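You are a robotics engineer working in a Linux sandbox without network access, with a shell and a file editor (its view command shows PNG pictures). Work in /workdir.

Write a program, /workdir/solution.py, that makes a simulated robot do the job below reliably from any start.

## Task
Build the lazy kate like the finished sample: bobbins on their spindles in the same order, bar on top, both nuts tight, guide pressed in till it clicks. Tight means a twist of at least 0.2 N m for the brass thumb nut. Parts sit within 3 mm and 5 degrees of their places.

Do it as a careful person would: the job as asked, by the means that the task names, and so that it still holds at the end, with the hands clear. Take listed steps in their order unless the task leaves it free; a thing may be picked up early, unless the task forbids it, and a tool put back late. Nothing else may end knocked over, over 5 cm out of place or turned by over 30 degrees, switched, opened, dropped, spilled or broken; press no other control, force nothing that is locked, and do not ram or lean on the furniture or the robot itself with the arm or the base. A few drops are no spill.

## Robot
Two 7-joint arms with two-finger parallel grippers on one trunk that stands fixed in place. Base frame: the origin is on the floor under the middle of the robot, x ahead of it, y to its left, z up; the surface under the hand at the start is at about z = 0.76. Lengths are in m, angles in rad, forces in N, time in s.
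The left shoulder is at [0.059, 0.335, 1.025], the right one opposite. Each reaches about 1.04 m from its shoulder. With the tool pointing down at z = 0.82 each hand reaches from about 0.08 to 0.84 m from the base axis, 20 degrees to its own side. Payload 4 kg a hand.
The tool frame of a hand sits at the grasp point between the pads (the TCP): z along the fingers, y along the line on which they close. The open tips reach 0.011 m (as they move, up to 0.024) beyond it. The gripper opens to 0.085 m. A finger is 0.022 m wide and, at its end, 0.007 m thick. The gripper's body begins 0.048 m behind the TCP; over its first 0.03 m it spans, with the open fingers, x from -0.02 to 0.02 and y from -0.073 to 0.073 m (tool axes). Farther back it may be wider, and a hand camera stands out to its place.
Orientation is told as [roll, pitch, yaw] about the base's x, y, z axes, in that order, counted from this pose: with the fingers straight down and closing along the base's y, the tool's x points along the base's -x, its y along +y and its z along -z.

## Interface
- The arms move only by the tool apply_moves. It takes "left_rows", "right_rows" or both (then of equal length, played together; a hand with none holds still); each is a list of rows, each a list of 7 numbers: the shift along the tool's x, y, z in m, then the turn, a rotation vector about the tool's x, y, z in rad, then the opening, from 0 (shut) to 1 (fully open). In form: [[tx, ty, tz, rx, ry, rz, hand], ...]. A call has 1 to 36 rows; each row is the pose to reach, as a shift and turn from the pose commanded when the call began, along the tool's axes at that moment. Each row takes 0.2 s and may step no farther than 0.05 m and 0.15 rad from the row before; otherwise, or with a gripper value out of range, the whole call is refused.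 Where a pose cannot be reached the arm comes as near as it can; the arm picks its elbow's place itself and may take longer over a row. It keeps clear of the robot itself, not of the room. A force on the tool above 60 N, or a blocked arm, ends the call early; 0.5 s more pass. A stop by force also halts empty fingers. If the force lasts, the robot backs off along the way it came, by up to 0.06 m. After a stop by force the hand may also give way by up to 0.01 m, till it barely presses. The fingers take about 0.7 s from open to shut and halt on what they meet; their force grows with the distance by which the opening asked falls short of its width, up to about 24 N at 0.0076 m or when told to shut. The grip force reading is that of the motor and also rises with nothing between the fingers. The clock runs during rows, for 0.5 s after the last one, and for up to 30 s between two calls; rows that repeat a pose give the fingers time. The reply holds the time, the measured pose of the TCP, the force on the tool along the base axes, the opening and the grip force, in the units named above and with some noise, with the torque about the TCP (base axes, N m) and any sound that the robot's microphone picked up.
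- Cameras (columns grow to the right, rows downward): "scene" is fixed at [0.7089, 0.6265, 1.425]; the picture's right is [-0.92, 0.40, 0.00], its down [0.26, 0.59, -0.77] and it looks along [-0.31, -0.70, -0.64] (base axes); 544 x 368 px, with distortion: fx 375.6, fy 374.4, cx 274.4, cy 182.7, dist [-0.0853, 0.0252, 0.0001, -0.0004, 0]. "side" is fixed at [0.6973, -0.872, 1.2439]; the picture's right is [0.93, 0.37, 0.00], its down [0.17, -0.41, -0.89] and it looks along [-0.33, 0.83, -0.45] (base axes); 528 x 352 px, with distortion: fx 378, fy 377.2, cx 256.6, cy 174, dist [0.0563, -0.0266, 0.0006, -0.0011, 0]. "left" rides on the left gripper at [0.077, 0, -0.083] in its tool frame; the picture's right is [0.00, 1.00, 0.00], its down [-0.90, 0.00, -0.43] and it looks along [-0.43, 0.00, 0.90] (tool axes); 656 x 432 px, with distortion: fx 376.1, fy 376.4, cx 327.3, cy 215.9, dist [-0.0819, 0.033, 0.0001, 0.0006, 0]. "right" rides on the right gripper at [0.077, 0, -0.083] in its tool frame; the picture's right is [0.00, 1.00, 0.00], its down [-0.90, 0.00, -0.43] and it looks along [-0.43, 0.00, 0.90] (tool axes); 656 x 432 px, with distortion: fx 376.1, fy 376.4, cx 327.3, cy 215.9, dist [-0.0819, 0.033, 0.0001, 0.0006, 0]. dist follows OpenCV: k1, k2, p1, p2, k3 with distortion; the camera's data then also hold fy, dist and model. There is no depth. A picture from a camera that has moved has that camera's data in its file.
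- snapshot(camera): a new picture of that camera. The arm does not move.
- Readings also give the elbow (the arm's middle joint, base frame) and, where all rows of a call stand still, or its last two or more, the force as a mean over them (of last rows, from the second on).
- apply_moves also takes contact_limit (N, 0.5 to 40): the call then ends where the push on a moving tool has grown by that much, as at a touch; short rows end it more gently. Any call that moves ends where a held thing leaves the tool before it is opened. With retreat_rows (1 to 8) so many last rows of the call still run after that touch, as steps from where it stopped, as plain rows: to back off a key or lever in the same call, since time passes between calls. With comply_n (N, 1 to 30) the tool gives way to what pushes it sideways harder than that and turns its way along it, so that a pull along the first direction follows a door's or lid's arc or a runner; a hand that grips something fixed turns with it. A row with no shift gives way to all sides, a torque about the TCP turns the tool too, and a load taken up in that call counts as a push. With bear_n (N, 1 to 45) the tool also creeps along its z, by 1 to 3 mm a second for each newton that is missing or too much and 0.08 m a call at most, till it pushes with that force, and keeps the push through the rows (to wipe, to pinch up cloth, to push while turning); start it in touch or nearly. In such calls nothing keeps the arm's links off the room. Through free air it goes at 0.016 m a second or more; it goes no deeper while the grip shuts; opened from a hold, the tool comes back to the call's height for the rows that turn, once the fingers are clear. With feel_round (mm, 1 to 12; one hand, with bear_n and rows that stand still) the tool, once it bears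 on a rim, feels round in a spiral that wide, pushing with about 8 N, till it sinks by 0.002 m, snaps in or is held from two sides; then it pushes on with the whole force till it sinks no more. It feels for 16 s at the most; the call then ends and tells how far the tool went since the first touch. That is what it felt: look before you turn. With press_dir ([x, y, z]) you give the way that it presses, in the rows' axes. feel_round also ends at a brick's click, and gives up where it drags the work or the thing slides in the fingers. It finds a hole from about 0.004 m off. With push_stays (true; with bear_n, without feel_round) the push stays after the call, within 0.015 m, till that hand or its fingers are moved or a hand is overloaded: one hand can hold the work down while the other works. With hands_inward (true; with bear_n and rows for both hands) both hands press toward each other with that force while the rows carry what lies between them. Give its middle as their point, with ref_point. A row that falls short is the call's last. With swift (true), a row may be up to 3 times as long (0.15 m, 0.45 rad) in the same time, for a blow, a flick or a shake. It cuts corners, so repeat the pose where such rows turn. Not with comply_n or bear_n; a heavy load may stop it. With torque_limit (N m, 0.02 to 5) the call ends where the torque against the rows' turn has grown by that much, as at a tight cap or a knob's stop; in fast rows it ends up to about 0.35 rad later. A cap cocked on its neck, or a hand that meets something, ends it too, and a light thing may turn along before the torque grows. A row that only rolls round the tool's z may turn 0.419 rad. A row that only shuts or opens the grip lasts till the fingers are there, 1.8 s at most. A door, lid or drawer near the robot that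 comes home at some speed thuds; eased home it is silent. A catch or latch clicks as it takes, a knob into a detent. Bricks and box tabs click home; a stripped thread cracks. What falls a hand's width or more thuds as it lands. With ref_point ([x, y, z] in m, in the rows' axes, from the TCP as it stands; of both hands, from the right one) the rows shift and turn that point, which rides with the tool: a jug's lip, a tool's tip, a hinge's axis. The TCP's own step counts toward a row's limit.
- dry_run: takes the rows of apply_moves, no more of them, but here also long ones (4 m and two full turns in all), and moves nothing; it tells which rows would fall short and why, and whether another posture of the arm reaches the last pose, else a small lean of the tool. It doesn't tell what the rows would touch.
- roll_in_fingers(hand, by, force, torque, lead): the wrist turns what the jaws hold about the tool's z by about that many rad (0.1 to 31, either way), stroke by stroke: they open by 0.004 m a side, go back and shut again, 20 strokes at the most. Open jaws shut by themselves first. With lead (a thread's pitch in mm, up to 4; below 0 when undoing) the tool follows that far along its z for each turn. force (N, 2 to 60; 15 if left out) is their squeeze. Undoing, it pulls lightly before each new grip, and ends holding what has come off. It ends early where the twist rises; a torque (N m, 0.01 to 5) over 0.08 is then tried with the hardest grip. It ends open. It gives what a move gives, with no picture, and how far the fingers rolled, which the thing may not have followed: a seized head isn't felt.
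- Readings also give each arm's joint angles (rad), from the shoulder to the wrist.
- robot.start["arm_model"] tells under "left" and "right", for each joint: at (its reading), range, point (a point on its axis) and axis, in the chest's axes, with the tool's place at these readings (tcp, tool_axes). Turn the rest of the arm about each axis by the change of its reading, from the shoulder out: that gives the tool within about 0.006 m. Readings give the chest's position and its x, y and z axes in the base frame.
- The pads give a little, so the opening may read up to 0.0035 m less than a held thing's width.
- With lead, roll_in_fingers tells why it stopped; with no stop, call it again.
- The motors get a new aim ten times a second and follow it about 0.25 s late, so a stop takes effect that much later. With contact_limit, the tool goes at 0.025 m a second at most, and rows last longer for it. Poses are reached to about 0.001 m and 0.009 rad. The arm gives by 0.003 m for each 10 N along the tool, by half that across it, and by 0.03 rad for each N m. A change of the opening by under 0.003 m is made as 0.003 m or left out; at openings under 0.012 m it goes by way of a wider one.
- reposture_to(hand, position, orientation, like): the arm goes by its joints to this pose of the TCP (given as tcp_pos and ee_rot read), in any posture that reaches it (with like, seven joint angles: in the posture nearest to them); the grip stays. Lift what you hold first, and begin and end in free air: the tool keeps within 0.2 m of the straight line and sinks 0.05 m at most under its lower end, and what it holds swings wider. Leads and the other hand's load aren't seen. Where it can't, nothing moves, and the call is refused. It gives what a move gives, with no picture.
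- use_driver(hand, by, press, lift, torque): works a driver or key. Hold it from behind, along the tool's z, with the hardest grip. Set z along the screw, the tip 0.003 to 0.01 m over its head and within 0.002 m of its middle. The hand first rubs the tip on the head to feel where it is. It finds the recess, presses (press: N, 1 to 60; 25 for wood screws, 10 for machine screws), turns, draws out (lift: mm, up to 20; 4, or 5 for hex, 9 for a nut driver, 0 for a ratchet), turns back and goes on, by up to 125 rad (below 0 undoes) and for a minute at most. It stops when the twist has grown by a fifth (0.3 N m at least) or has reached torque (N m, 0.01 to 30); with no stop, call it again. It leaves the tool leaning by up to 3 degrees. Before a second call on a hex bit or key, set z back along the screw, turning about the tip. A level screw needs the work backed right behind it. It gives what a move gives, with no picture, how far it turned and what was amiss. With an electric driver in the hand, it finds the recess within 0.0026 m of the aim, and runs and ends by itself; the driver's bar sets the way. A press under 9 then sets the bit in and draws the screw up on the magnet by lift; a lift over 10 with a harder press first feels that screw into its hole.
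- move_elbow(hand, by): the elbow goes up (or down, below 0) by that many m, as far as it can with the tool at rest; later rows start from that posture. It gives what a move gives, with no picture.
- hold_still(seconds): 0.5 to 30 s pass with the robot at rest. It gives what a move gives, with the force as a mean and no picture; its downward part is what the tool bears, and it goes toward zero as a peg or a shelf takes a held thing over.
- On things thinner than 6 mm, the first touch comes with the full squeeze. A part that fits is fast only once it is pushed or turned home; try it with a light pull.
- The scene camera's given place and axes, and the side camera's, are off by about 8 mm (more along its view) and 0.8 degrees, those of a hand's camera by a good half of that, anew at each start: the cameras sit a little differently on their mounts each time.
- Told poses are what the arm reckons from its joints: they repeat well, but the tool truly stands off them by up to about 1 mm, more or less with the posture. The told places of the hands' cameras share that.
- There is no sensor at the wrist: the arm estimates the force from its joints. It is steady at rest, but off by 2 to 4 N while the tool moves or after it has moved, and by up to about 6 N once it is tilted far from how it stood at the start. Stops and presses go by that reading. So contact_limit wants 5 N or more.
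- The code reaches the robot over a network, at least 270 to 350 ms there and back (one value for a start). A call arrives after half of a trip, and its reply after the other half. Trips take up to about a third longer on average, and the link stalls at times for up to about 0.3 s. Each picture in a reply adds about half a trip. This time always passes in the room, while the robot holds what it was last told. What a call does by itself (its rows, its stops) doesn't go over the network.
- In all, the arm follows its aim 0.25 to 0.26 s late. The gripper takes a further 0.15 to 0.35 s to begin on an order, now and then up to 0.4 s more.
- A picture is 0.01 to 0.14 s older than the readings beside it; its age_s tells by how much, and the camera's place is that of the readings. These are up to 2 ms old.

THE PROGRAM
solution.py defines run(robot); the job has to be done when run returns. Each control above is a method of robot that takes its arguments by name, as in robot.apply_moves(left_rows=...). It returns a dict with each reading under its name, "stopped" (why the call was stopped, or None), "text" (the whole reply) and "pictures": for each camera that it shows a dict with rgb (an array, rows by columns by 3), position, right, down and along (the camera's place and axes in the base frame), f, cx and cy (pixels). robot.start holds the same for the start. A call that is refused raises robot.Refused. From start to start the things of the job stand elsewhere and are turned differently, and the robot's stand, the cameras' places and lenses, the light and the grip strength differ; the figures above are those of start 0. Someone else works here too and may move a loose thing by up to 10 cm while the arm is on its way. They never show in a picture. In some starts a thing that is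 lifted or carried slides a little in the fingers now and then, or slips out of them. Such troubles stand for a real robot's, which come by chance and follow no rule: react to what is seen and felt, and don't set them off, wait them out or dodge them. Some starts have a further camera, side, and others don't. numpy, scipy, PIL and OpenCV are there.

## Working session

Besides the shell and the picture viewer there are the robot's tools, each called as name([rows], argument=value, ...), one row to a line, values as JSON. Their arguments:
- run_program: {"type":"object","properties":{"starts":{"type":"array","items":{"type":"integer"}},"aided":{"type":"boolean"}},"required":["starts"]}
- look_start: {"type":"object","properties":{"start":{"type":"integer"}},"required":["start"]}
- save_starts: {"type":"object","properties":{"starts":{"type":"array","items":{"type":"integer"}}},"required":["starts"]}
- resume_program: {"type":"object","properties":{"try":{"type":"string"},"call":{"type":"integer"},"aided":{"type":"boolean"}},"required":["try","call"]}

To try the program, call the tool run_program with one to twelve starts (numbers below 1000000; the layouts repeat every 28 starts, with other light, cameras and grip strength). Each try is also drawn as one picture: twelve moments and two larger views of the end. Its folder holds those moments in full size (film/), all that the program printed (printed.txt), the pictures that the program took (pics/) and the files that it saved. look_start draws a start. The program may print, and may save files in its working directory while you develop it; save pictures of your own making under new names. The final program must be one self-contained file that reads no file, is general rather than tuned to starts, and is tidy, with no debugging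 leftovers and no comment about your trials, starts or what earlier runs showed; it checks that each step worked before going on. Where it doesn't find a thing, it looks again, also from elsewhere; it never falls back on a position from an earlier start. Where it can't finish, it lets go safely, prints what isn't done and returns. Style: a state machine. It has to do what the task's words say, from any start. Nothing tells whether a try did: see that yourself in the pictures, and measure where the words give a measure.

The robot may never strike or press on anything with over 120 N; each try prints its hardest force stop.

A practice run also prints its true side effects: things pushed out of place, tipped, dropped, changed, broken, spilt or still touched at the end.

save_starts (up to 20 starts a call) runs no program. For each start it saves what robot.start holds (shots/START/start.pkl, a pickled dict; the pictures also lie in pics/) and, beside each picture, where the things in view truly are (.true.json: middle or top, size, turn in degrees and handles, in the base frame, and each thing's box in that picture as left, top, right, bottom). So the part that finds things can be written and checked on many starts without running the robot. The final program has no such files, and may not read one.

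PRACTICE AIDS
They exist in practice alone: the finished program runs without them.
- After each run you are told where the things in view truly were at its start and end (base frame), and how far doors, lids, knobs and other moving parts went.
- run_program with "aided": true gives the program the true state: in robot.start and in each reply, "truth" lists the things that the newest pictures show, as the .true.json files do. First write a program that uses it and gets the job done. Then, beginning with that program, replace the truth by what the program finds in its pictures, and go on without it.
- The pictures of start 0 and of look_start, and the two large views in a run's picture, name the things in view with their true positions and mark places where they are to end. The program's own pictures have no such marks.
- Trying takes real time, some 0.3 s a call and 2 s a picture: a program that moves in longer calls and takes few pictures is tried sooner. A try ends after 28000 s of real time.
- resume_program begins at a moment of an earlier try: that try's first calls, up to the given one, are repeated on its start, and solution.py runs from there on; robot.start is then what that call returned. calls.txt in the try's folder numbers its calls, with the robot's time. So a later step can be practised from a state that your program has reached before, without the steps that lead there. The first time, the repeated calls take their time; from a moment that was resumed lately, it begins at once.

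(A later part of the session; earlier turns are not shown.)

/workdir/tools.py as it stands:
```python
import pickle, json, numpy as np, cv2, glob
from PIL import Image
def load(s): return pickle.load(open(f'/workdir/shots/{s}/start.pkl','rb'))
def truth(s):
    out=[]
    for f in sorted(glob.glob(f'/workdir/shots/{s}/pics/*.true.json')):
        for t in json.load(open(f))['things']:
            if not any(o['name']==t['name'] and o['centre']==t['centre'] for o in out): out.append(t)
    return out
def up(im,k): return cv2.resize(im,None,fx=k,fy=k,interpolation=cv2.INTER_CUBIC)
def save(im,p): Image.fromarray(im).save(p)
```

```bash
cd /workdir; ls; ls dev tmp; cat dev/p1_core.py dev/p2_shapes.py
```

```text
dev
pics
runs
shots
solution.py
start0
tmp
tools.py
dev:
base0.py
exp1.py
geo.py
lib.py
mont.py
mont2.py
p1_core.py
p2_shapes.py
p3_vision.py
p4_arm.py
p5_plan.py
pr.sh

tmp:
a.png
a.py
b.png
b.py
c.py
cal.pkl
d_right0.npy
left.png
m.png
m0.png
m1.png
m2.png
o0
o1
right.png
run.py
run_a.py
scene.png
side.png
"""Builds the lazy kate: spindles, bobbins, top bar, thumb nuts and thread guide."""
import functools
import itertools
from collections import namedtuple

import cv2
import numpy as np
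from scipy.optimize import least_squares
from scipy.spatial.transform import Rotation

# ---------------------------------------------------------------- dimensions (m)

TABLE = 0.760
BOARD = 0.0295
POST, STUD = 0.1075, 0.1345
PITCH, STUD_SPAN, GUIDE_AHEAD = 0.068, 0.115, 0.058
STAND = 0.032

FULL_OPENING = 0.085
UPPER_ARM, FOREARM, WRIST_TO_TCP = 0.4207, 0.3145, 0.3095
CAMERA_PLACE, CAMERA_PITCH = np.array([0.077, 0.0, -0.083]), 0.445

UP = np.array([0.0, 0.0, 1.0])

Pose = namedtuple("Pose", "p R")


class StepFailed(Exception):
    """A step did not have the effect that it should have."""


# ---------------------------------------------------------------- geometry

def norm(v):
    return np.linalg.norm(v, axis=-1)


def unit(v):
    return v / np.maximum(norm(v), 1e-12)[..., None]


def wrap(angle):
    return (angle + np.pi) % (2 * np.pi) - np.pi


def turn(vector):
    return Rotation.from_rotvec(vector).as_matrix()


def turn_of(R):
    return Rotation.from_matrix(R).as_rotvec()


def heading(angle):
    return np.array([np.cos(angle), np.sin(angle), 0.0])


def bearing(v):
    return float(np.arctan2(v[1], v[0]))


def at_height(p, z):
    return np.array([p[0], p[1], z])


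def to_world(pose, points):
    return pose.p + np.asarray(points) @ pose.R.T


def to_local(pose, points):
    return (points - pose.p) @ pose.R


def compose(a, b):
    return Pose(to_world(a, b.p), a.R @ b.R)


def inverse(a):
    return Pose(-a.p @ a.R, a.R.T)


def shifted(pose, shift):
    return Pose(pose.p + shift, pose.R)


def nudged(pose, twist):
    return Pose(pose.p + twist[:3], turn(twist[3:]) @ pose.R)


def turned_about(pose, point, vector):
    R = turn(vector)
    return Pose(point + R @ (pose.p - point), R @ pose.R)


def tool_axes(azimuth, tilt):
    """Fingers pointing down and, by tilt, towards azimuth; jaws level, camera on the upper side."""
    ahead = heading(azimuth)
    x = np.cos(tilt) * ahead + np.sin(tilt) * UP
    z = np.sin(tilt) * ahead - np.cos(tilt) * UP
    return np.column_stack([x, np.cross(z, x), z])


def between(a, b, step, angle_step):
    """Poses after a up to b, evenly spaced."""
    w = turn_of(b.R @ a.R.T)
    n = max(1, int(np.ceil(max(norm(b.p - a.p) / step, norm(w) / angle_step))))
    return [Pose(a.p + (b.p - a.p) * k / n, turn(w * k / n) @ a.R) for k in range(1, n + 1)]


def along_route(route, step, angle_step):
    return [pose for a, b in zip(route, route[1:]) for pose in between(a, b, step, angle_step)]


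# ---------------------------------------------------------------- shapes

CLOTH, DARK, PINE, BEECH = (70, 78, 100), (60, 35, 20), (240, 212, 160), (220, 188, 130)
BROWN, CREAM, BRASS, WHITE = (175, 115, 80), (245, 232, 210), (215, 180, 70), (235, 232, 228)
STEEL, UNKNOWN = (170, 165, 160), (np.nan, np.nan, np.nan)


class Solid:
    """A box, or a cylinder along z, in the axes of the thing that it belongs to."""

    def __init__(self, low, high, colour, is_round):
        self.centre, self.half = np.add(high, low) / 2, np.abs(np.subtract(high, low)) / 2
        self.colour, self.is_round = np.array(colour, float), is_round

    def distance(self, points):
        q = np.abs(points - self.centre)
        if self.is_round:
            q = np.stack([np.hypot(q[..., 0], q[..., 1]), q[..., 2]], -1) - self.half[1:]
        else:
            q = q - self.half
        return norm(np.maximum(q, 0.0)) + np.minimum(q.max(-1), 0.0)

    def entry(self, origin, rays):
        """How far each ray runs before it enters; inf where it misses."""
        o = origin - self.centre
        with np.errstate(all="ignore"):
            a, b = (-self.half - o) / rays, (self.half - o) / rays
            near, far = np.minimum(a, b), np.maximum(a, b)
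            if self.is_round:
                across = (rays[:, :2] ** 2).sum(1)
                middle = -(rays[:, :2] @ o[:2]) / across
                span = np.sqrt(middle ** 2 - (o[:2] @ o[:2] - self.half[0] ** 2) / across)
                near[:, 0], far[:, 0] = middle - span, middle + span
            near, far = near.max(1), far.min(1)
            return np.where((near <= far) & (near > 0), near, np.inf)

    def edges(self, eye, spacing):
        """Points and directions on every line that may show as an outline from the eye."""
        def line(middle, axis):
            n = int(np.clip(2 * self.half[axis] / spacing, 1, 24))
            along = np.eye(3)[axis]
            return middle + np.outer((2 * np.arange(n) + 1 - n) / n * self.half[axis], along), np.tile(along, (n, 1))

        if self.is_round:
            r, offset = self.half[0], eye - self.centre
            angles = np.linspace(0, 2 * np.pi, int(np.clip(2 * np.pi * r / spacing, 16, 48)), endpoint=False)
            ring = np.stack([np.cos(angles), np.sin(angles), 0 * angles], 1)
            ends = (-1, 1) if self.half[2] > 1e-4 else (0,)
            lines = [(r * ring + end * self.half[2] * UP, np.cross(UP, ring)) for end in ends]
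            if norm(offset[:2]) > r and len(ends) > 1:
                graze = np.arccos(r / norm(offset[:2]))
                lines += [line(r * heading(bearing(offset) + side * graze), 2) for side in (-1, 1)]
        else:
            lines = [line(self.half * np.roll([0, a, b], axis), axis)
                     for axis in range(3) for a in (-1, 1) for b in (-1, 1)]
        return np.vstack([p for p, _ in lines]) + self.centre, np.vstack([d for _, d in lines])

    def surface(self, spacing):
        ticks = [np.linspace(-1, 1, int(np.ceil(2 * h / spacing)) + 1) for h in self.half]
        grid = np.stack(np.meshgrid(*ticks), -1).reshape(-1, 3)
        grid = grid[np.abs(grid).max(1) == 1]
        if self.is_round:
            grid[:, :2] = unit(grid[:, :2]) * np.abs(grid[:, :2]).max(1, keepdims=True)
        return self.centre + grid * self.half


def block(x, y, z, colour=UNKNOWN):
    return Solid(*zip(x, y, z), colour, False)


def rod(radius, z, colour=UNKNOWN, x=0.0, y=0.0):
    return Solid((x - radius, y - radius, z[0]), (x + radius, y + radius, z[1]), colour, True)


def hole(radius, z, x=0.0, y=0.0):
    return rod(radius, (z - 5e-5, z + 5e-5), DARK, x, y)


SLOTS = (-PITCH, 0.0, PITCH)
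STUDS = (-STUD_SPAN, STUD_SPAN)
STAND_SLOTS = (-0.075, -0.025, 0.025, 0.075)
FRAME = [block((-0.078, 0.035), (-0.13, 0.13), (-0.025, 0.0), PINE),
         *[rod(0.0091, (0.0, POST), BEECH, y=y) for y in STUDS]]
SHAPES = {
    "base": [*FRAME, *[rod(0.003, (POST, STUD), STEEL, y=y) for y in STUDS],
             *[hole(0.0048, 0.0, y=y) for y in SLOTS], hole(0.0048, 0.0, x=-GUIDE_AHEAD)],
    "sample": [*FRAME, rod(0.0095, (0.0, 0.04), WHITE, x=-GUIDE_AHEAD),
               block((-0.013, 0.013), (-0.13, 0.13), (POST, POST + 0.014), BROWN),
               *[rod(0.0135, (POST + 0.014, POST + 0.03), BRASS, y=y) for y in STUDS],
               block((0.0, 0.025), (-0.075, 0.075), (POST + 0.014, 0.16)),
               *[rod(0.026, (0.0, 0.098), y=y) for y in SLOTS]],
    "stand": [block((-0.025, 0.025), (-0.095, 0.095), (-STAND, 0.0), BROWN)],
    "spindle": [rod(0.005, (-0.0715, 0.0715), BEECH), rod(0.003, (-0.074, 0.074), BEECH)],
    "bobbin": [rod(0.026, (0.039, 0.049), CREAM), rod(0.026, (-0.049, -0.039), CREAM),
               rod(0.0235, (-0.039, 0.039)), hole(0.006, 0.049), hole(0.006, -0.049)],
    "bar": [block((-0.013, 0.013), (-0.13, 0.13), (-0.007, 0.007), BROWN),
            *[hole(0.006, z, y=y) for y in SLOTS for z in (-0.007, 0.007)],
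            *[hole(0.0038, z, y=y) for y in STUDS for z in (-0.007, 0.007)]],
    "nut": [rod(0.0133, (-0.004, 0.008), BRASS), rod(0.008, (-0.008, -0.004), BRASS),
            hole(0.003, 0.008), hole(0.003, -0.008)],
    "guide": [rod(0.0095, (0.012, 0.028), WHITE), rod(0.0095, (-0.012, 0.001), WHITE),
              rod(0.006, (0.001, 0.012), WHITE), rod(0.005, (-0.026, -0.012), BRASS),
              rod(0.003, (-0.028, -0.026), BRASS)],
}


def finger_reach(width):
    """How far the fingertips stand beyond the TCP."""
    return 0.024 + 0.057 * (np.sqrt(1 - (width / 0.114 - 0.1) ** 2) - 0.995)


def gripper_shape(width):
    tip, gap = finger_reach(width), width / 2
    shape = [block((-0.02, 0.02), (-0.037, 0.037), (-0.105, -0.048)), rod(0.0375, (-0.14, -0.105)),
             rod(0.046, (-WRIST_TO_TCP, -0.14)), block((-0.055, -0.035), (-0.018, 0.018), (-0.125, -0.085)),
             block((0.062, 0.097), (-0.02, 0.02), (-0.125, -0.088)),
             block((0.04, 0.08), (-0.045, 0.045), (-0.165, -0.14))]
    for side in (-1, 1):
        shape += [block((-0.011, 0.011), (side * gap, side * (gap + 0.0075)), (tip - 0.02, tip)),
                  block((-0.011, 0.011), (side * gap, side * (gap + 0.0125)), (tip - 0.0375, tip - 0.02)),
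                  block((-0.0135, 0.0135), (side * gap, side * (gap + 0.03)), (tip - 0.06, tip - 0.033)),
                  block((-0.0195, 0.0195), (side * 0.012, side * (0.062 + width / 6)), (-0.09, -0.044))]
    return shape


class Thing:
    """Something with a shape and a place."""

    def __init__(self, kind, pose, solids=None):
        self.kind, self.pose = kind, pose
        self.solids = solids or SHAPES[kind]
        self.radius = max(norm(np.abs(s.centre) + s.half) for s in self.solids)
        self.thread = None
        self.placed = False

    def at(self, pose):
        return Thing(self.kind, pose, self.solids)

    def distance(self, points):
        local = to_local(self.pose, points)
        return np.min([s.distance(local) for s in self.solids], axis=0)


def first_hit(things, eye, rays):
    """For each ray the number of the solid that it meets first (-1 for none), and its colour."""
    depth, number = np.full(len(rays), np.inf), np.full(len(rays), -1)
    colours = []
    for thing in things:
        offset = thing.pose.p - eye
        if norm(offset) > thing.radius and norm(np.cross(rays, offset)).min() > thing.radius:
            colours += [CLOTH] * len(thing.solids)
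            continue
        origin, local = to_local(thing.pose, eye), rays @ thing.pose.R
        for solid in thing.solids:
            entry = solid.entry(origin, local)
            number[entry < depth] = len(colours)
            depth = np.minimum(depth, entry)
            colours.append(solid.colour)
    return number, np.array(colours + [CLOTH], float)[number]
```

```bash
cd /workdir; cat dev/p3_vision.py
```

```text
# ---------------------------------------------------------------- pictures

Outline = namedtuple("Outline", "points outward contrast solid")
Match = namedtuple("Match", "view outline edge normal found")
Fit = namedtuple("Fit", "pose share witnesses points")
MAP_STEP = 0.002
WORK_AREA = ((0.36, 0.90), (-0.66, 0.72))
UPRIGHT, LYING = np.eye(3), turn([0.0, np.pi / 2, 0.0])


def contrast_weights(difference):
    """Channel weights that tell two colours apart and make little of white glare."""
    return unit(difference - 0.5 * difference.mean(-1, keepdims=True))


def outline_of(thing, eye, others, pixel):
    """The thing's colour edges as they show from the eye; pixel is the angle that one pixel spans."""
    spacing = 3 * pixel * norm(thing.pose.p - eye)
    lines = [solid.edges(to_local(thing.pose, eye), spacing) for solid in thing.solids]
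    owner = np.concatenate([np.full(len(points), i) for i, (points, _) in enumerate(lines)])
    points = np.vstack([points for points, _ in lines])
    rays = unit(to_world(thing.pose, points) - eye)
    across = unit(np.cross(rays, np.vstack([d for _, d in lines]) @ thing.pose.R.T))
    number, colour = first_hit([thing, *others], eye, np.vstack([rays - 0.6 * pixel * across,
                                                                 rays + 0.6 * pixel * across]))
    mine, colour = number.reshape(2, -1) == owner, colour.reshape(2, -1, 3)
    sign = np.where(mine[0], 1.0, -1.0)[:, None]
    difference = sign * (colour[0] - colour[1])
    keep = (mine[0] != mine[1]) & (np.nan_to_num(norm(difference)) > 70)
    return Outline(points[keep], (sign * across)[keep], contrast_weights(difference[keep]), owner[keep])


class View:
    """One picture of a hand camera, freed of distortion."""

    def __init__(self, picture, mount_error, gripper):
        self.K = np.array([[picture["f"], 0, picture["cx"]], [0, picture["fy"], picture["cy"]], [0, 0, 1.0]])
        self.rgb = cv2.undistort(np.asarray(picture["rgb"]), self.K, np.array(picture["dist"], float))
        self.rgb = self.rgb.astype(np.float32)
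        u, _, vt = np.linalg.svd(np.column_stack([picture["right"], picture["down"], picture["along"]]))
        self.told = Pose(np.array(picture["position"], float), u @ vt)
        self.mount_error, self.gripper = mount_error, gripper
        self.pixel = 1 / self.K[0, 0]

    @property
    def camera(self):
        return compose(self.told, Pose(self.mount_error[:3], turn(self.mount_error[3:])))

    def project(self, points):
        q = to_local(self.camera, points) @ self.K.T
        return q[..., :2] / np.maximum(q[..., 2:], 1e-6)

    def contains(self, uv, margin=2):
        return ((uv >= margin) & (uv < np.array(self.rgb.shape[1::-1]) - 1 - margin)).all(-1)

    def sample(self, uv):
        uv = np.clip(uv, -9, 9999).astype(np.float32)
        return cv2.remap(self.rgb, uv[..., 0], uv[..., 1], cv2.INTER_LINEAR, borderMode=cv2.BORDER_REPLICATE)

    def uncovered(self):
        """Where the picture is not filled by the hand's own fingers."""
        mask = np.ones(self.rgb.shape[:2], np.uint8)
        for solid in self.gripper.solids:
            points = to_world(self.gripper.pose, solid.surface(0.01))
            points = points[to_local(self.camera, points)[:, 2] > 0.02]
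            if len(points) > 2:
                cv2.fillConvexPoly(mask, cv2.convexHull(self.project(points).astype(np.int32)), 0)
        return cv2.erode(mask, np.ones((15, 15), np.uint8), borderValue=0)

    def outline(self, thing, others):
        outline = outline_of(thing, self.camera.p, [self.gripper, *others], self.pixel)
        seen = self.contains(self.project(to_world(thing.pose, outline.points)))
        return Outline(*[field[seen] for field in outline])

    def find_edges(self, pose, outline, reach):
        """Searches across the outline; gives the edge points, their normals and which were found."""
        uv = self.project(to_world(pose, outline.points))
        normal = unit((outline.outward @ self.camera.R)[:, :2])
        steps = np.arange(-reach - 1.0, reach + 1.1, 0.5)
        along = np.array([-1.5, 0.0, 1.5])[:, None, None, None] * (normal[:, ::-1] * [1, -1])[:, None]
        grid = (uv[:, None] + steps[:, None] * normal[:, None] + along).reshape(-1, len(steps), 2)
        level = np.einsum("knsc,nc->kns", self.sample(grid).reshape(3, len(uv), -1, 3), outline.contrast)
        slopes = level[..., :-2] - level[..., 2:]
        slope = slopes.mean(0)
        a, b, c = slope[:, :-2], slope[:, 1:-1], slope[:, 2:]
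        offset = steps[2:-2] + 0.25 * (a - c) / np.minimum(a - 2 * b + c, -1e-6)
        straight = slopes.min(0)[:, 1:-1] > 0.45 * b
        merit = np.where((b >= a) & (b > c) & straight & (b > 7), b, 0) * np.exp(-(steps[2:-2] / (reach + 1)) ** 2)
        best = np.arange(len(uv)), merit.argmax(1)
        found = merit[best] > 0
        return uv + np.where(found, offset[best], 0)[:, None] * normal, normal, found


def on_table(shift=0.02, yaw=0.2, height=0.0003, lean=0.001):
    """Spread of the six ways in which a thing at rest may be off its assumed place."""
    return np.diag([shift, shift, height, lean, lean, yaw])


def match(thing, views, others, reach):
    """For each view that shows the thing: its outline and the edges found for it."""
    matches = []
    for view in views:
        offset = to_local(view.camera, thing.pose.p)
        if offset[2] > 0.02 and view.contains(view.project(thing.pose.p), -thing.radius / view.pixel / norm(offset)):
            outline = view.outline(thing, others)
            if len(outline.points) >= 8:
                matches.append(Match(view, outline, *view.find_edges(thing.pose, outline, reach)))
    return matches


def misfit(pose, matches):
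    return np.concatenate([((m.view.project(to_world(pose, m.outline.points)) - m.edge) * m.normal).sum(1)[m.found]
                           for m in matches])


def fit(thing, views, others, freedom, reaches=(5, 3, 2)):
    """Moves the thing's outline onto the pictures' edges, along the columns of freedom."""
    x, matches = np.zeros(freedom.shape[1]), []
    for reach in reaches:
        matches = match(thing.at(nudged(thing.pose, freedom @ x)), views, others, reach)
        if sum(m.found.sum() for m in matches) < 8:
            return Fit(thing.pose, 0.0, 0, sum(len(m.found) for m in matches))
        x = least_squares(lambda v: np.append(misfit(nudged(thing.pose, freedom @ v), matches), v), x,
                          loss="cauchy", f_scale=0.25 * reach, x_scale=0.1, max_nfev=12).x
    pose = nudged(thing.pose, freedom @ x)
    tolerance = 1.2 if len(views) == 1 else 1.8
    good = np.array([(np.abs(misfit(pose, [m])) < tolerance).sum() for m in matches])
    points = np.array([len(m.found) for m in matches])
    return Fit(pose, good.sum() / max(30, points.sum()), int((good > 0.45 * points).sum()), points.sum())


def candidates(kind, resting, level, views, area, count):
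    """Likely places of a thing at rest, from its outline in the plane of that level."""
    xs, ys = (np.arange(low, high, MAP_STEP) for low, high in area)
    plane = np.stack([*np.meshgrid(xs, ys, indexing="ij"), np.full((len(xs), len(ys)), level)], -1)
    weights = contrast_weights(SHAPES[kind][0].colour - CLOTH).astype(np.float32)
    field, looks = np.zeros((*plane.shape[:2], 2), np.float32), np.zeros(plane.shape[:2], np.float32)
    for view in views:
        uv = view.project(plane).astype(np.float32)
        seen = cv2.remap(view.uncovered, uv, None, cv2.INTER_NEAREST)
        flat = cv2.GaussianBlur(cv2.remap(cv2.blur(view.rgb @ weights, (2, 2)), uv, None, cv2.INTER_LINEAR), (0, 0), 0.8)
        slope = np.stack(np.gradient(flat), -1)
        field += slope / (norm(slope)[..., None] + 6) * seen[..., None]
        looks += seen
    field /= looks[..., None] + 0.7

    thing = Thing(kind, resting)
    outline = outline_of(thing, resting.p + 3 * UP, [], 0.0003)
    points = to_world(resting, outline.points)
    near = np.abs(points[:, 2] - level) < 0.011
    points = (points - resting.p)[near]
    inward = (-outline.outward * np.sign(outline.contrast @ weights)[:, None])[near]
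    half = int(norm(points[:, :2]).max() / MAP_STEP) + 2
    is_round = thing.solids[0].is_round and resting.R[2, 2] ** 2 > 0.5
    span = np.pi if kind in ("base", "sample", "guide", "nut") else np.pi / 2
    yaws = [0.0] if is_round else np.arange(-span, span, min(2.2 / half, 0.2))
    padded = cv2.copyMakeBorder(field, half, half, half, half, cv2.BORDER_CONSTANT)
    best, best_yaw = np.zeros(looks.shape), np.zeros(looks.shape)
    for yaw in yaws:
        R = turn(yaw * UP)
        cells = np.round(points @ R[:2].T / MAP_STEP).astype(int) + half
        pattern = np.zeros((2 * half + 1, 2 * half + 1, 2), np.float32)
        np.add.at(pattern, tuple(cells.T), inward @ R[:2].T / len(points))
        score = cv2.matchTemplate(padded, pattern, cv2.TM_CCORR)
        best_yaw[score > best] = yaw
        best = np.maximum(best, score)
    peaks = np.argwhere((best == cv2.dilate(best, np.ones((9, 9), np.uint8))) & (best > 0.12))
    peaks = sorted(map(tuple, peaks), key=lambda cell: -best[cell])[:count]
    return [Pose(at_height(plane[cell], resting.p[2]), turn(best_yaw[cell] * UP) @ resting.R) for cell in peaks]


def calibrate(mount_error, base, views):
    """Finds how the camera sits on its mount from views of the base; gives the base's pose and the share borne out."""
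    spread = np.array([0.005] * 3 + [0.009] * 3)
    freedom = on_table()

    def place(x):
        mount_error[:] = spread * x[:6]
        return nudged(base.pose, freedom @ x[6:])

    singly = [fit(base, [view], [], on_table(height=0.005, lean=0.01), (14, 7, 3, 2)) for view in views]
    matches = [m for view, found in zip(views, singly) if found.share > 0.55
               for m in match(base.at(found.pose), [view], [], 2)]
    if len(matches) < 4:
        return base.pose, 0.0
    x = np.append(mount_error / spread, np.zeros(6))
    for scale in (2.0, 0.5, 0.3):
        x = least_squares(lambda v: np.append(misfit(place(v), matches), v), x, loss="cauchy", f_scale=scale).x
        matches = match(base.at(place(x)), views, [], 2)
    return place(x), (np.abs(misfit(place(x), matches)) < 1.0).sum() / sum(len(m.found) for m in matches)


def thread_colour(pose, views, others):
    """Share of red, green and blue in the thread of a bobbin that stands or lies there."""
    bobbin, samples = Thing("bobbin", pose), []
    for view in views:
        aims = to_world(pose, bobbin.solids[2].surface(0.008) * [0.7, 0.7, 0.8])
        number, _ = first_hit([bobbin, view.gripper, *others], view.camera.p, unit(aims - view.camera.p))
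        uv = view.project(aims)
        uv = uv[(number == 2) & view.contains(uv)]
        if len(uv):
            samples.append(view.sample(uv[None])[0])
    if sum(map(len, samples)) < 15:
        return None
    colours = np.vstack(samples)
    return np.median(colours / (colours.sum(1, keepdims=True) + 1), axis=0)
```

```bash
cd /workdir; cat dev/p4_arm.py dev/p5_plan.py; cat tmp/c.py; cat dev/lib.py
```

```text
# ---------------------------------------------------------------- arms

NEAREST, FARTHEST = 0.28, 0.718
READY_JOINTS = [-0.3, 0.0, 0.0, 1.85, 0.0, 0.9, 0.3]
READINGS_ZERO = np.diag([-1.0, 1.0, -1.0])


class Dropped(StepFailed):
    """The held part has left the fingers."""


class Arm:
    """One arm: its readings, the pose last commanded, and moves in base coordinates."""

    def __init__(self, robot, name):
        self.robot, self.name = robot, name
        side = 1.0 if name == "left" else -1.0
        self.shoulder = np.array(robot.start["chest position"]) + [0.06, 0.335 * side, 0.0]
        self.ready = Pose(np.array([0.44, 0.45 * side, 1.10]), tool_axes(0.0, CAMERA_PITCH))
        self.side = side
        self.reading = robot.start
        self.aim, self.opening = self.pose, self.width
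        self.mount_error = np.zeros(6)
        self.held = None
        self.heard = ""

    @property
    def pose(self):
        R = Rotation.from_euler("xyz", self.reading[self.name + "_ee_rot"]).as_matrix()
        return Pose(np.array(self.reading[self.name + "_tcp_pos"]), R @ READINGS_ZERO)

    @property
    def width(self):
        return self.reading[self.name + "_gripper_width"]

    @property
    def force(self):
        return np.array(self.reading[self.name + "_contact_force"])

    @property
    def moment(self):
        return np.array(self.reading[self.name + "_moment"])

    @property
    def gripper(self):
        return Thing("gripper", self.pose, gripper_shape(self.width))

    def rows(self, poses):
        hand = float(np.clip(self.opening / FULL_OPENING, 0.0, 1.0))
        p, R = self.aim
        return [[*map(float, (q.p - p) @ R), *map(float, turn_of(R.T @ q.R)), hand] for q in poses]

    def play(self, poses, **options):
        """Runs one row for each pose; tells whether a touch or a twist stopped it."""
        for i in range(0, len(poses), 36):
            chunk = poses[i:i + 36]
            self.reading = self.robot.apply_moves(**{self.name + "_rows": self.rows(chunk)}, **options)
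            stopped, short = self.reading["stopped"], "out of reach" in self.reading["text"]
            self.heard += str(self.reading.get("heard", ""))
            self.aim = self.pose if stopped or short or "bear_n" in options else chunk[-1]
            if self.held and self.opening == 0 and (
                    "left the tool" in str(stopped) or self.width < GRIP_WIDTH[self.held.kind] / 2):
                raise Dropped(f"the {self.held.kind} slipped out of the fingers")
            if short and norm(self.pose.p - chunk[-1].p) + 0.1 * norm(turn_of(self.pose.R @ chunk[-1].R.T)) > 0.004:
                raise StepFailed(f"the {self.name} hand fell short")
            if stopped and not options:
                raise StepFailed(f"the {self.name} hand met something")
            if stopped:
                return True
        return False

    def move(self, goal, step=0.03, **options):
        return self.play(between(self.aim, goal, step, 0.1), **options)

    def travel(self, poses):
        """Goes through free air, and there draws the tracked command to what is measured."""
        self.play([*poses, poses[-1]])
        error = np.append(self.pose.p - self.aim.p, turn_of(self.pose.R @ self.aim.R.T))
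        self.aim = nudged(self.aim, error * (0.5 if norm(error[:3]) < 0.002 else 1.0))

    def grip(self, opening):
        self.opening = opening
        self.play([self.aim, self.aim])

    def reposture(self):
        angles = Rotation.from_matrix(self.ready.R @ READINGS_ZERO).as_euler("xyz")
        self.reading = self.robot.reposture_to(hand=self.name, position=self.ready.p.tolist(),
                                               orientation=angles.tolist(), like=READY_JOINTS)
        self.aim = self.pose

    def look(self):
        picture = self.robot.snapshot(camera=self.name)["pictures"][self.name]
        return View(picture, self.mount_error, self.gripper)

    def can_follow(self, poses):
        return "fall short" not in self.robot.dry_run(**{self.name + "_rows": self.rows(poses)})["text"]

    def to_wrist(self, pose):
        return pose.p - WRIST_TO_TCP * pose.R[:, 2] - self.shoulder

    def wrist_angles(self, pose):
        """Bend of the wrist and twist of the hand for this pose, with the elbow straight up."""
        reach, line = norm(self.to_wrist(pose)), unit(self.to_wrist(pose))
        hinge = unit(np.cross(UP, line))
        cosine = (reach ** 2 + FOREARM ** 2 - UPPER_ARM ** 2) / (2 * reach * FOREARM)
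        forearm = turn(hinge * np.arccos(np.clip(cosine, -1.0, 1.0))) @ line
        y, z = pose.R[:, 1], pose.R[:, 2]
        bend = np.arccos(np.clip(forearm @ z, -1.0, 1.0))
        carried = turn(unit(np.cross(forearm, z)) * bend) @ hinge
        return bend, np.arctan2(np.cross(carried, -y) @ z, -carried @ y)

    def strain(self, pose):
        """How awkward the pose is for this arm; inf where it is out of reach."""
        reach = norm(self.to_wrist(pose))
        if not NEAREST <= reach <= FARTHEST:
            return np.inf
        bend, twist = self.wrist_angles(pose)
        if bend > 1.85 or abs(twist) > 2.6:
            return np.inf
        return 0.12 * twist ** 2 + 15 * max(0.0, reach - 0.67) + 8 * max(0.0, 0.36 - reach)

    def within_reach(self, pose):
        """The pose, shifted level towards or away from the shoulder as far as that is needed."""
        wrist = self.to_wrist(pose)
        level = np.sqrt(max(np.clip(norm(wrist), NEAREST, FARTHEST) ** 2 - wrist[2] ** 2, 0.0))
        return shifted(pose, (level - norm(wrist[:2])) * heading(bearing(wrist)))


def view_pose(target, azimuth, tilt, distance, lead=0.17):
    """Tool pose whose camera has the target at that distance, by the angle lead above its axis."""
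    R, slope = tool_axes(azimuth, tilt), tilt - CAMERA_PITCH + lead
    sight = np.sin(slope) * heading(azimuth) - np.cos(slope) * UP
    return Pose(target - distance * sight - R @ CAMERA_PLACE, R)


# ---------------------------------------------------------------- planning

Plan = namedtuple("Plan", "cost arm part_pose opening grasp seated")
GRIP_WIDTH = {"spindle": 0.010, "bobbin": 0.052, "bar": 0.026, "nut": 0.0265, "guide": 0.019}
ENTRY = {"spindle": 0.020, "bobbin": 0.128, "bar": 0.027, "nut": 0.013, "guide": 0.016}
HOVER = 0.007
APPROACH = 0.07
ALL_ROUND = np.arange(-np.pi, np.pi, np.pi / 12)
TURNED_OVER = turn([0.0, np.pi, 0.0])


@functools.lru_cache(maxsize=64)
def gripper_points(width):
    shape = gripper_shape(width)
    return np.vstack([solid.surface(0.014 if i < 6 else 0.007) for i, solid in enumerate(shape)])


def clearance(points, poses, things, enough=0.04):
    """Least distance between the things and points that ride with each of the poses."""
    cloud = np.vstack([to_world(pose, points) for pose in poses])
    least = enough
    for thing in things:
        near = cloud[norm(cloud - thing.pose.p) < thing.radius + least]
        if len(near):
            least = min(least, thing.distance(near).min())
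    return least


def crowding(gap):
    return np.inf if gap < 0.0005 else 2.5 * np.exp(-gap / 0.005)


def cheapest(options, further_cost):
    """Of (cost, option) pairs the one whose cost is least once its further cost is added."""
    best = np.inf, None
    for cost, option in sorted(options, key=lambda pair: pair[0]):
        if cost >= best[0]:
            break
        cost += further_cost(option)
        if cost < best[0]:
            best = cost, option
    return best


def is_upright(pose):
    return abs(pose.R[2, 2]) > 0.7


def lowest_point(thing):
    return min(to_world(thing.pose, solid.surface(0.01))[:, 2].min() for solid in thing.solids)


def grasp_styles(part):
    """Ways to take the part: (cost, the part's pose as counted, pinched point, azimuths, tilt)."""
    pose, kind = part.pose, part.kind
    ends = [pose] if kind in ("guide", "nut") else [pose, Pose(pose.p, pose.R @ TURNED_OVER)]
    if kind == "bar":
        pose = max(ends, key=lambda end: end.R[2, 2])
        for sign, along, tilt in itertools.product((1, -1), (0, 0.034, -0.034, 0.06, -0.06), (0.3, 0.55, 0.75, 0.95)):
            cost = 12 * abs(along) + 1.5 * (tilt - 0.3)
            yield cost, pose, to_world(pose, [0, along, 0]), [bearing(sign * pose.R[:, 1])], tilt
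    elif is_upright(pose):
        pose = max(ends, key=lambda end: end.R[2, 2])
        height = {"spindle": 0.044, "bobbin": 0.027, "guide": 0.014, "nut": 0.002}[kind]
        for tilt in (0.2, 0.35, 0.5, 0.62, 0.78):
            yield 2.5 * abs(tilt - (0.35 if kind == "nut" else 0.5)), pose, to_world(pose, height * UP), ALL_ROUND, tilt
    else:
        heights = {"spindle": (0.044, 0.02, 0.06), "bobbin": (0.025,), "guide": (0.014,), "nut": (0.002,)}[kind]
        for pose, height, sign, tilt in itertools.product(ends, heights, (1, -1), (-0.5, -0.3, 0.0, 0.3, 0.5)):
            yield 20 * abs(height - heights[0]), pose, to_world(pose, height * UP), [bearing(sign * pose.R[:, 2])], tilt


def grasp_pose(part, pinch, azimuth, tilt, floor):
    """Tool pose with the pads on the pinched point and the fingertips just clear of the floor."""
    width = GRIP_WIDTH[part.kind]
    R, tip = tool_axes(azimuth, tilt), finger_reach(width)
    shallow = pinch[2] - floor < 0.015
    pad = np.array([-0.009 * np.sin(tilt), 0.0, tip - 0.005]) if shallow else np.array([0.0, 0.0, tip - 0.018])
    p = pinch - R @ pad
    lowest = p[2] - tip * np.cos(tilt) - 0.011 * abs(np.sin(tilt))
    return Pose(p + max(0.0, floor + min(0.003, 0.15 * width) - lowest) * UP, R)


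def seated_poses(kind, in_hand, seat):
    """Tool poses that put the held part on its seat, one for each way that it may be turned there."""
    spins = (0.0, np.pi) if kind == "bar" else ALL_ROUND
    return [compose(turned_about(seat, seat.p, spin * UP), inverse(in_hand)) for spin in spins]


def release_opening(kind):
    return GRIP_WIDTH[kind] + (0.007 if kind == "bobbin" else 0.012)


def release_rise(kind, seated, things):
    """How far short of its seat the part is let go, for the fingers to stay clear, and their clearance."""
    points = gripper_points(release_opening(kind))
    gap = -1.0
    for rise in (0.0, 0.015, 0.03, 0.045) if kind == "bobbin" else (0.0,):
        gap = clearance(points, [shifted(seated, z * UP) for z in rise + np.arange(0, 0.08, 0.015)], things)
        if gap > 0.003:
            break
    return rise, gap


def plan_seating(arm, kind, in_hand, seat, things):
    """The best tool pose at the seat for a part that is held like this, and its cost."""
    def further_cost(seated):
        rise, gap = release_rise(kind, seated, things)
        lowest = to_world(seated, gripper_points(release_opening(kind)))[:, 2].min() + rise
        return 30 * rise + crowding(gap) + (np.inf if lowest < TABLE + 0.001 else 0.0)

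    return cheapest([(arm.strain(seated) + arm.strain(shifted(seated, (ENTRY[kind] + HOVER + 0.005) * UP)), seated)
                     for seated in seated_poses(kind, in_hand, seat)], further_cost)


def plan_transfers(arms, part, seat, things):
    """Ways to take the part from where it is to the seat, the best first."""
    others = [thing for thing in things if thing is not part]
    floor, width = lowest_point(part), GRIP_WIDTH[part.kind]
    plans = []
    for arm in arms:
        for cost, part_pose, pinch, azimuths, tilt in sorted(grasp_styles(part), key=lambda style: style[0]):
            def further_cost(option):
                grasp, opening = option
                way = [shifted(grasp, z * UP) for z in np.linspace(0, APPROACH, 6)]
                points = gripper_points(opening)
                scrapes = to_world(grasp, points)[:, 2].min() < TABLE
                return np.inf if scrapes else crowding(clearance(points, way, others))

            if len(plans) >= 3 and cost > sorted(plan.cost for plan in plans)[2]:
                break
            grasps = [grasp_pose(part, pinch, azimuth, tilt, floor) for azimuth in azimuths]
            strains = [arm.strain(grasp) + arm.strain(shifted(grasp, APPROACH * UP)) for grasp in grasps]
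            taking, best = cheapest([(strain + extra, (grasp, width + margin)) for grasp, strain in zip(grasps, strains)
                                     for margin, extra in ((0.02, 0.0), (0.009, 0.5))], further_cost)
            if best is not None:
                seating, seated = plan_seating(arm, part.kind, compose(inverse(best[0]), part_pose), seat, others)
                if seated is not None:
                    plans.append(Plan(cost + taking + seating, arm, part_pose, best[1], best[0], seated))
    return sorted(plans, key=lambda plan: plan.cost)


def plan_route(arm, goal, things):
    """Poses that lead up, across and down to the goal, as low as leaves room to spare."""
    start = arm.aim
    points = gripper_points(round(max(arm.width, arm.opening), 3))
    if arm.held:
        points = np.vstack([points, *[to_world(arm.held.pose, s.surface(0.007)) for s in arm.held.solids]])
    at_ends = min(clearance(points, [pose], things, 0.012) for pose in (start, goal)) - 0.002
    twists = [arm.wrist_angles(pose)[1] for pose in (start, goal)]
    best = -np.inf, None
    for z in np.arange(max(start.p[2], goal.p[2]), 1.22, 0.02):
        tops = [Pose(at_height(pose.p, z), pose.R) for pose in (start, goal)]
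        if abs(twists[0] - twists[1]) > 2.4:
            middle = (tops[0].p + tops[1].p) / 2
            tops.insert(1, Pose(middle, tool_axes(bearing(middle - arm.shoulder), 0.6)))
        legs = [[arm.within_reach(pose) for pose in along_route(leg, 0.016, 0.06)]
                for leg in ([start, tops[0]], tops, [tops[-1], goal])]
        spare = min(clearance(points, legs[1], things) - 0.022, clearance(points, legs[0] + legs[2], things) - at_ends)
        if spare > best[0]:
            best = spare, legs
        if spare >= 0:
            break
    if best[0] < -0.018:
        raise StepFailed("there is no clear way for the hand")
    return [pose for leg in best[1] for pose in leg[::-2][::-1]]


exec(open('/workdir/dev/lib.py').read())
for _f in ('p4_arm','p5_plan'): exec(compile(open(f'/workdir/dev/{_f}.py').read(),_f,'exec'))
from tools import load,truth
class Rb: pass
def world_from(T):
    W=[]
    for t in T:
        n=t['name']; c=np.array(t['centre']); yaw=np.radians(t['yaw']); Rz=turn((yaw+np.pi/2)*UP)
        if 'kate' in n: W.append(Thing('base' if 'base' in n else 'sample',Pose(at_height(c+[0.0215,0,0],TABLE+BOARD),UPRIGHT)))
        elif n=='spindle stand': W.append(Thing('stand',Pose(at_height(c,TABLE+STAND),Rz)))
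        elif n=='wooden spindle': W.append(Thing('spindle',Pose(c,UPRIGHT)))
        elif 'bobbin' in n: W.append(Thing('bobbin',Pose(c,UPRIGHT))); W[-1].thread=n
        elif 'bar' in n: W.append(Thing('bar',Pose(c,Rz)))
        elif 'nut' in n: W.append(Thing('nut',Pose(c,UPRIGHT)))
        elif 'white thread' in n: W.append(Thing('guide',Pose(c,UPRIGHT if t['tilt']<30 else turn(np.radians(187)*UP)@LYING)))
    return W
SEATS=[*[('spindle',(0,y,0.054)) for y in SLOTS],*[('bobbin',(0,y,0.049)) for y in SLOTS],('bar',(0,0,POST+0.007)),*[('nut',(0,y,POST+0.022)) for y in STUDS],('guide',(-GUIDE_AHEAD,0,0.012))]
if __name__=='__main__':
  for run in RUNS[int(sys.argv[1])::2]:
    V,T,err=load_run(run); W=world_from(T); rb=Rb(); rb.start=load(0); arms=[Arm(rb,'left'),Arm(rb,'right')]
    base=[t for t in W if t.kind=='base'][0]; out=[]; t0=time.time()
    for kind,loc in SEATS:
        seat=compose(base.pose,Pose(np.array(loc),UPRIGHT))
        C=[t for t in W if t.kind==kind and not t.placed and (kind!='bobbin' or ['blue','yellow','red'][SLOTS.index(loc[1])] in t.thread)]
        P=sorted([(p,c) for c in C for p in plan_transfers(arms,c,seat,W)[:1]],key=lambda x:x[0].cost)
        if not P: out.append(kind+' NONE'); c=C[0]
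        else:
            p,c=P[0]; O=[t for t in W if t is not c]
            gap=clearance(gripper_points(p.opening),[shifted(p.grasp,z*UP) for z in np.linspace(0,.07,6)],O); rr=release_rise(kind,p.seated,O)
            out.append('%s %s c%.1f t%.2f g%.0f/%.0f%s'%(kind[:3],p.arm.name[0],p.cost,np.arcsin(p.grasp.R[2,0]),gap*1000,rr[1]*1000,' r%.0f'%(rr[0]*1000) if rr[0] else ''))
        c.pose=seat; c.placed=True
    print(run[-3:],' | '.join(out),round(time.time()-t0))
import sys,glob,pickle,time,os; sys.path.insert(0,'/workdir')
from PIL import Image
for _f in sorted(glob.glob('/workdir/dev/p[123]_*.py')): exec(compile(open(_f).read(),_f,'exec'))
def save(im,p='/workdir/tmp/m.png'): Image.fromarray(np.clip(im,0,255).astype(np.uint8)).save(p)
def tool_pose(r,h): return Pose(np.array(r[h+'_tcp_pos']),Rotation.from_euler('xyz',r[h+'_ee_rot']).as_matrix()@np.diag([-1.,1,-1]))
def load_run(run):
    err={'left':np.zeros(6),'right':np.zeros(6)}; V=[]; T=[]
    for f in sorted(glob.glob(glob.glob(f'/workdir/runs/*{run}')[-1]+'/snap*.pkl')):
        s=pickle.load(open(f,'rb')); h=s['cam']; r=s['read']
        v=View(s['pic'],err[h],Thing('gripper',tool_pose(r,h),gripper_shape(r[h+'_gripper_width']))); v.name=os.path.basename(f)[4:-4]; v.hand=h; v.truth=s['truth']; v.read=r; V.append(v)
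        for t in s['truth'] or []:
            if not any(o['name']==t['name'] and o['centre']==t['centre'] for o in T): T.append(t)
    return V,T,err
def overlay(v,things,others=(),k=2,crop=None,reach=2):
    im=cv2.resize(v.rgb,None,fx=k,fy=k,interpolation=cv2.INTER_CUBIC).clip(0,255).astype(np.uint8)
    for t in things:
        for view,o,e,n,f in match(t,[v],[x for x in [*things,*others] if x is not t],reach):
            uv=v.project(to_world(t.pose,o.points)); ok=f&(norm(uv-e)<1)
            for p,g in zip(uv,ok): cv2.circle(im,tuple(np.round(((p+.5)*k-.5)*16).astype(int)),18,(0,255,0) if g else (255,0,0),-1,cv2.LINE_AA,4)
    if crop is not None:
        c=v.project(crop[0])*k; w,h=crop[1]; im=cv2.getRectSubPix(im,(w,h),tuple(map(float,c)))
    return im
def grid(ims,cols):
    ims=list(ims)
    while len(ims)%cols: ims.append(ims[0]*0)
    return np.vstack([np.hstack(ims[i:i+cols]) for i in range(0,len(ims),cols)])
RUNS=['013_start%d'%i for i in (113,114,116,117,119,120,122,124,126,128,130,139)]
def tru(T,name): return [np.array(t['centre']) for t in T if name in t['name']]
```

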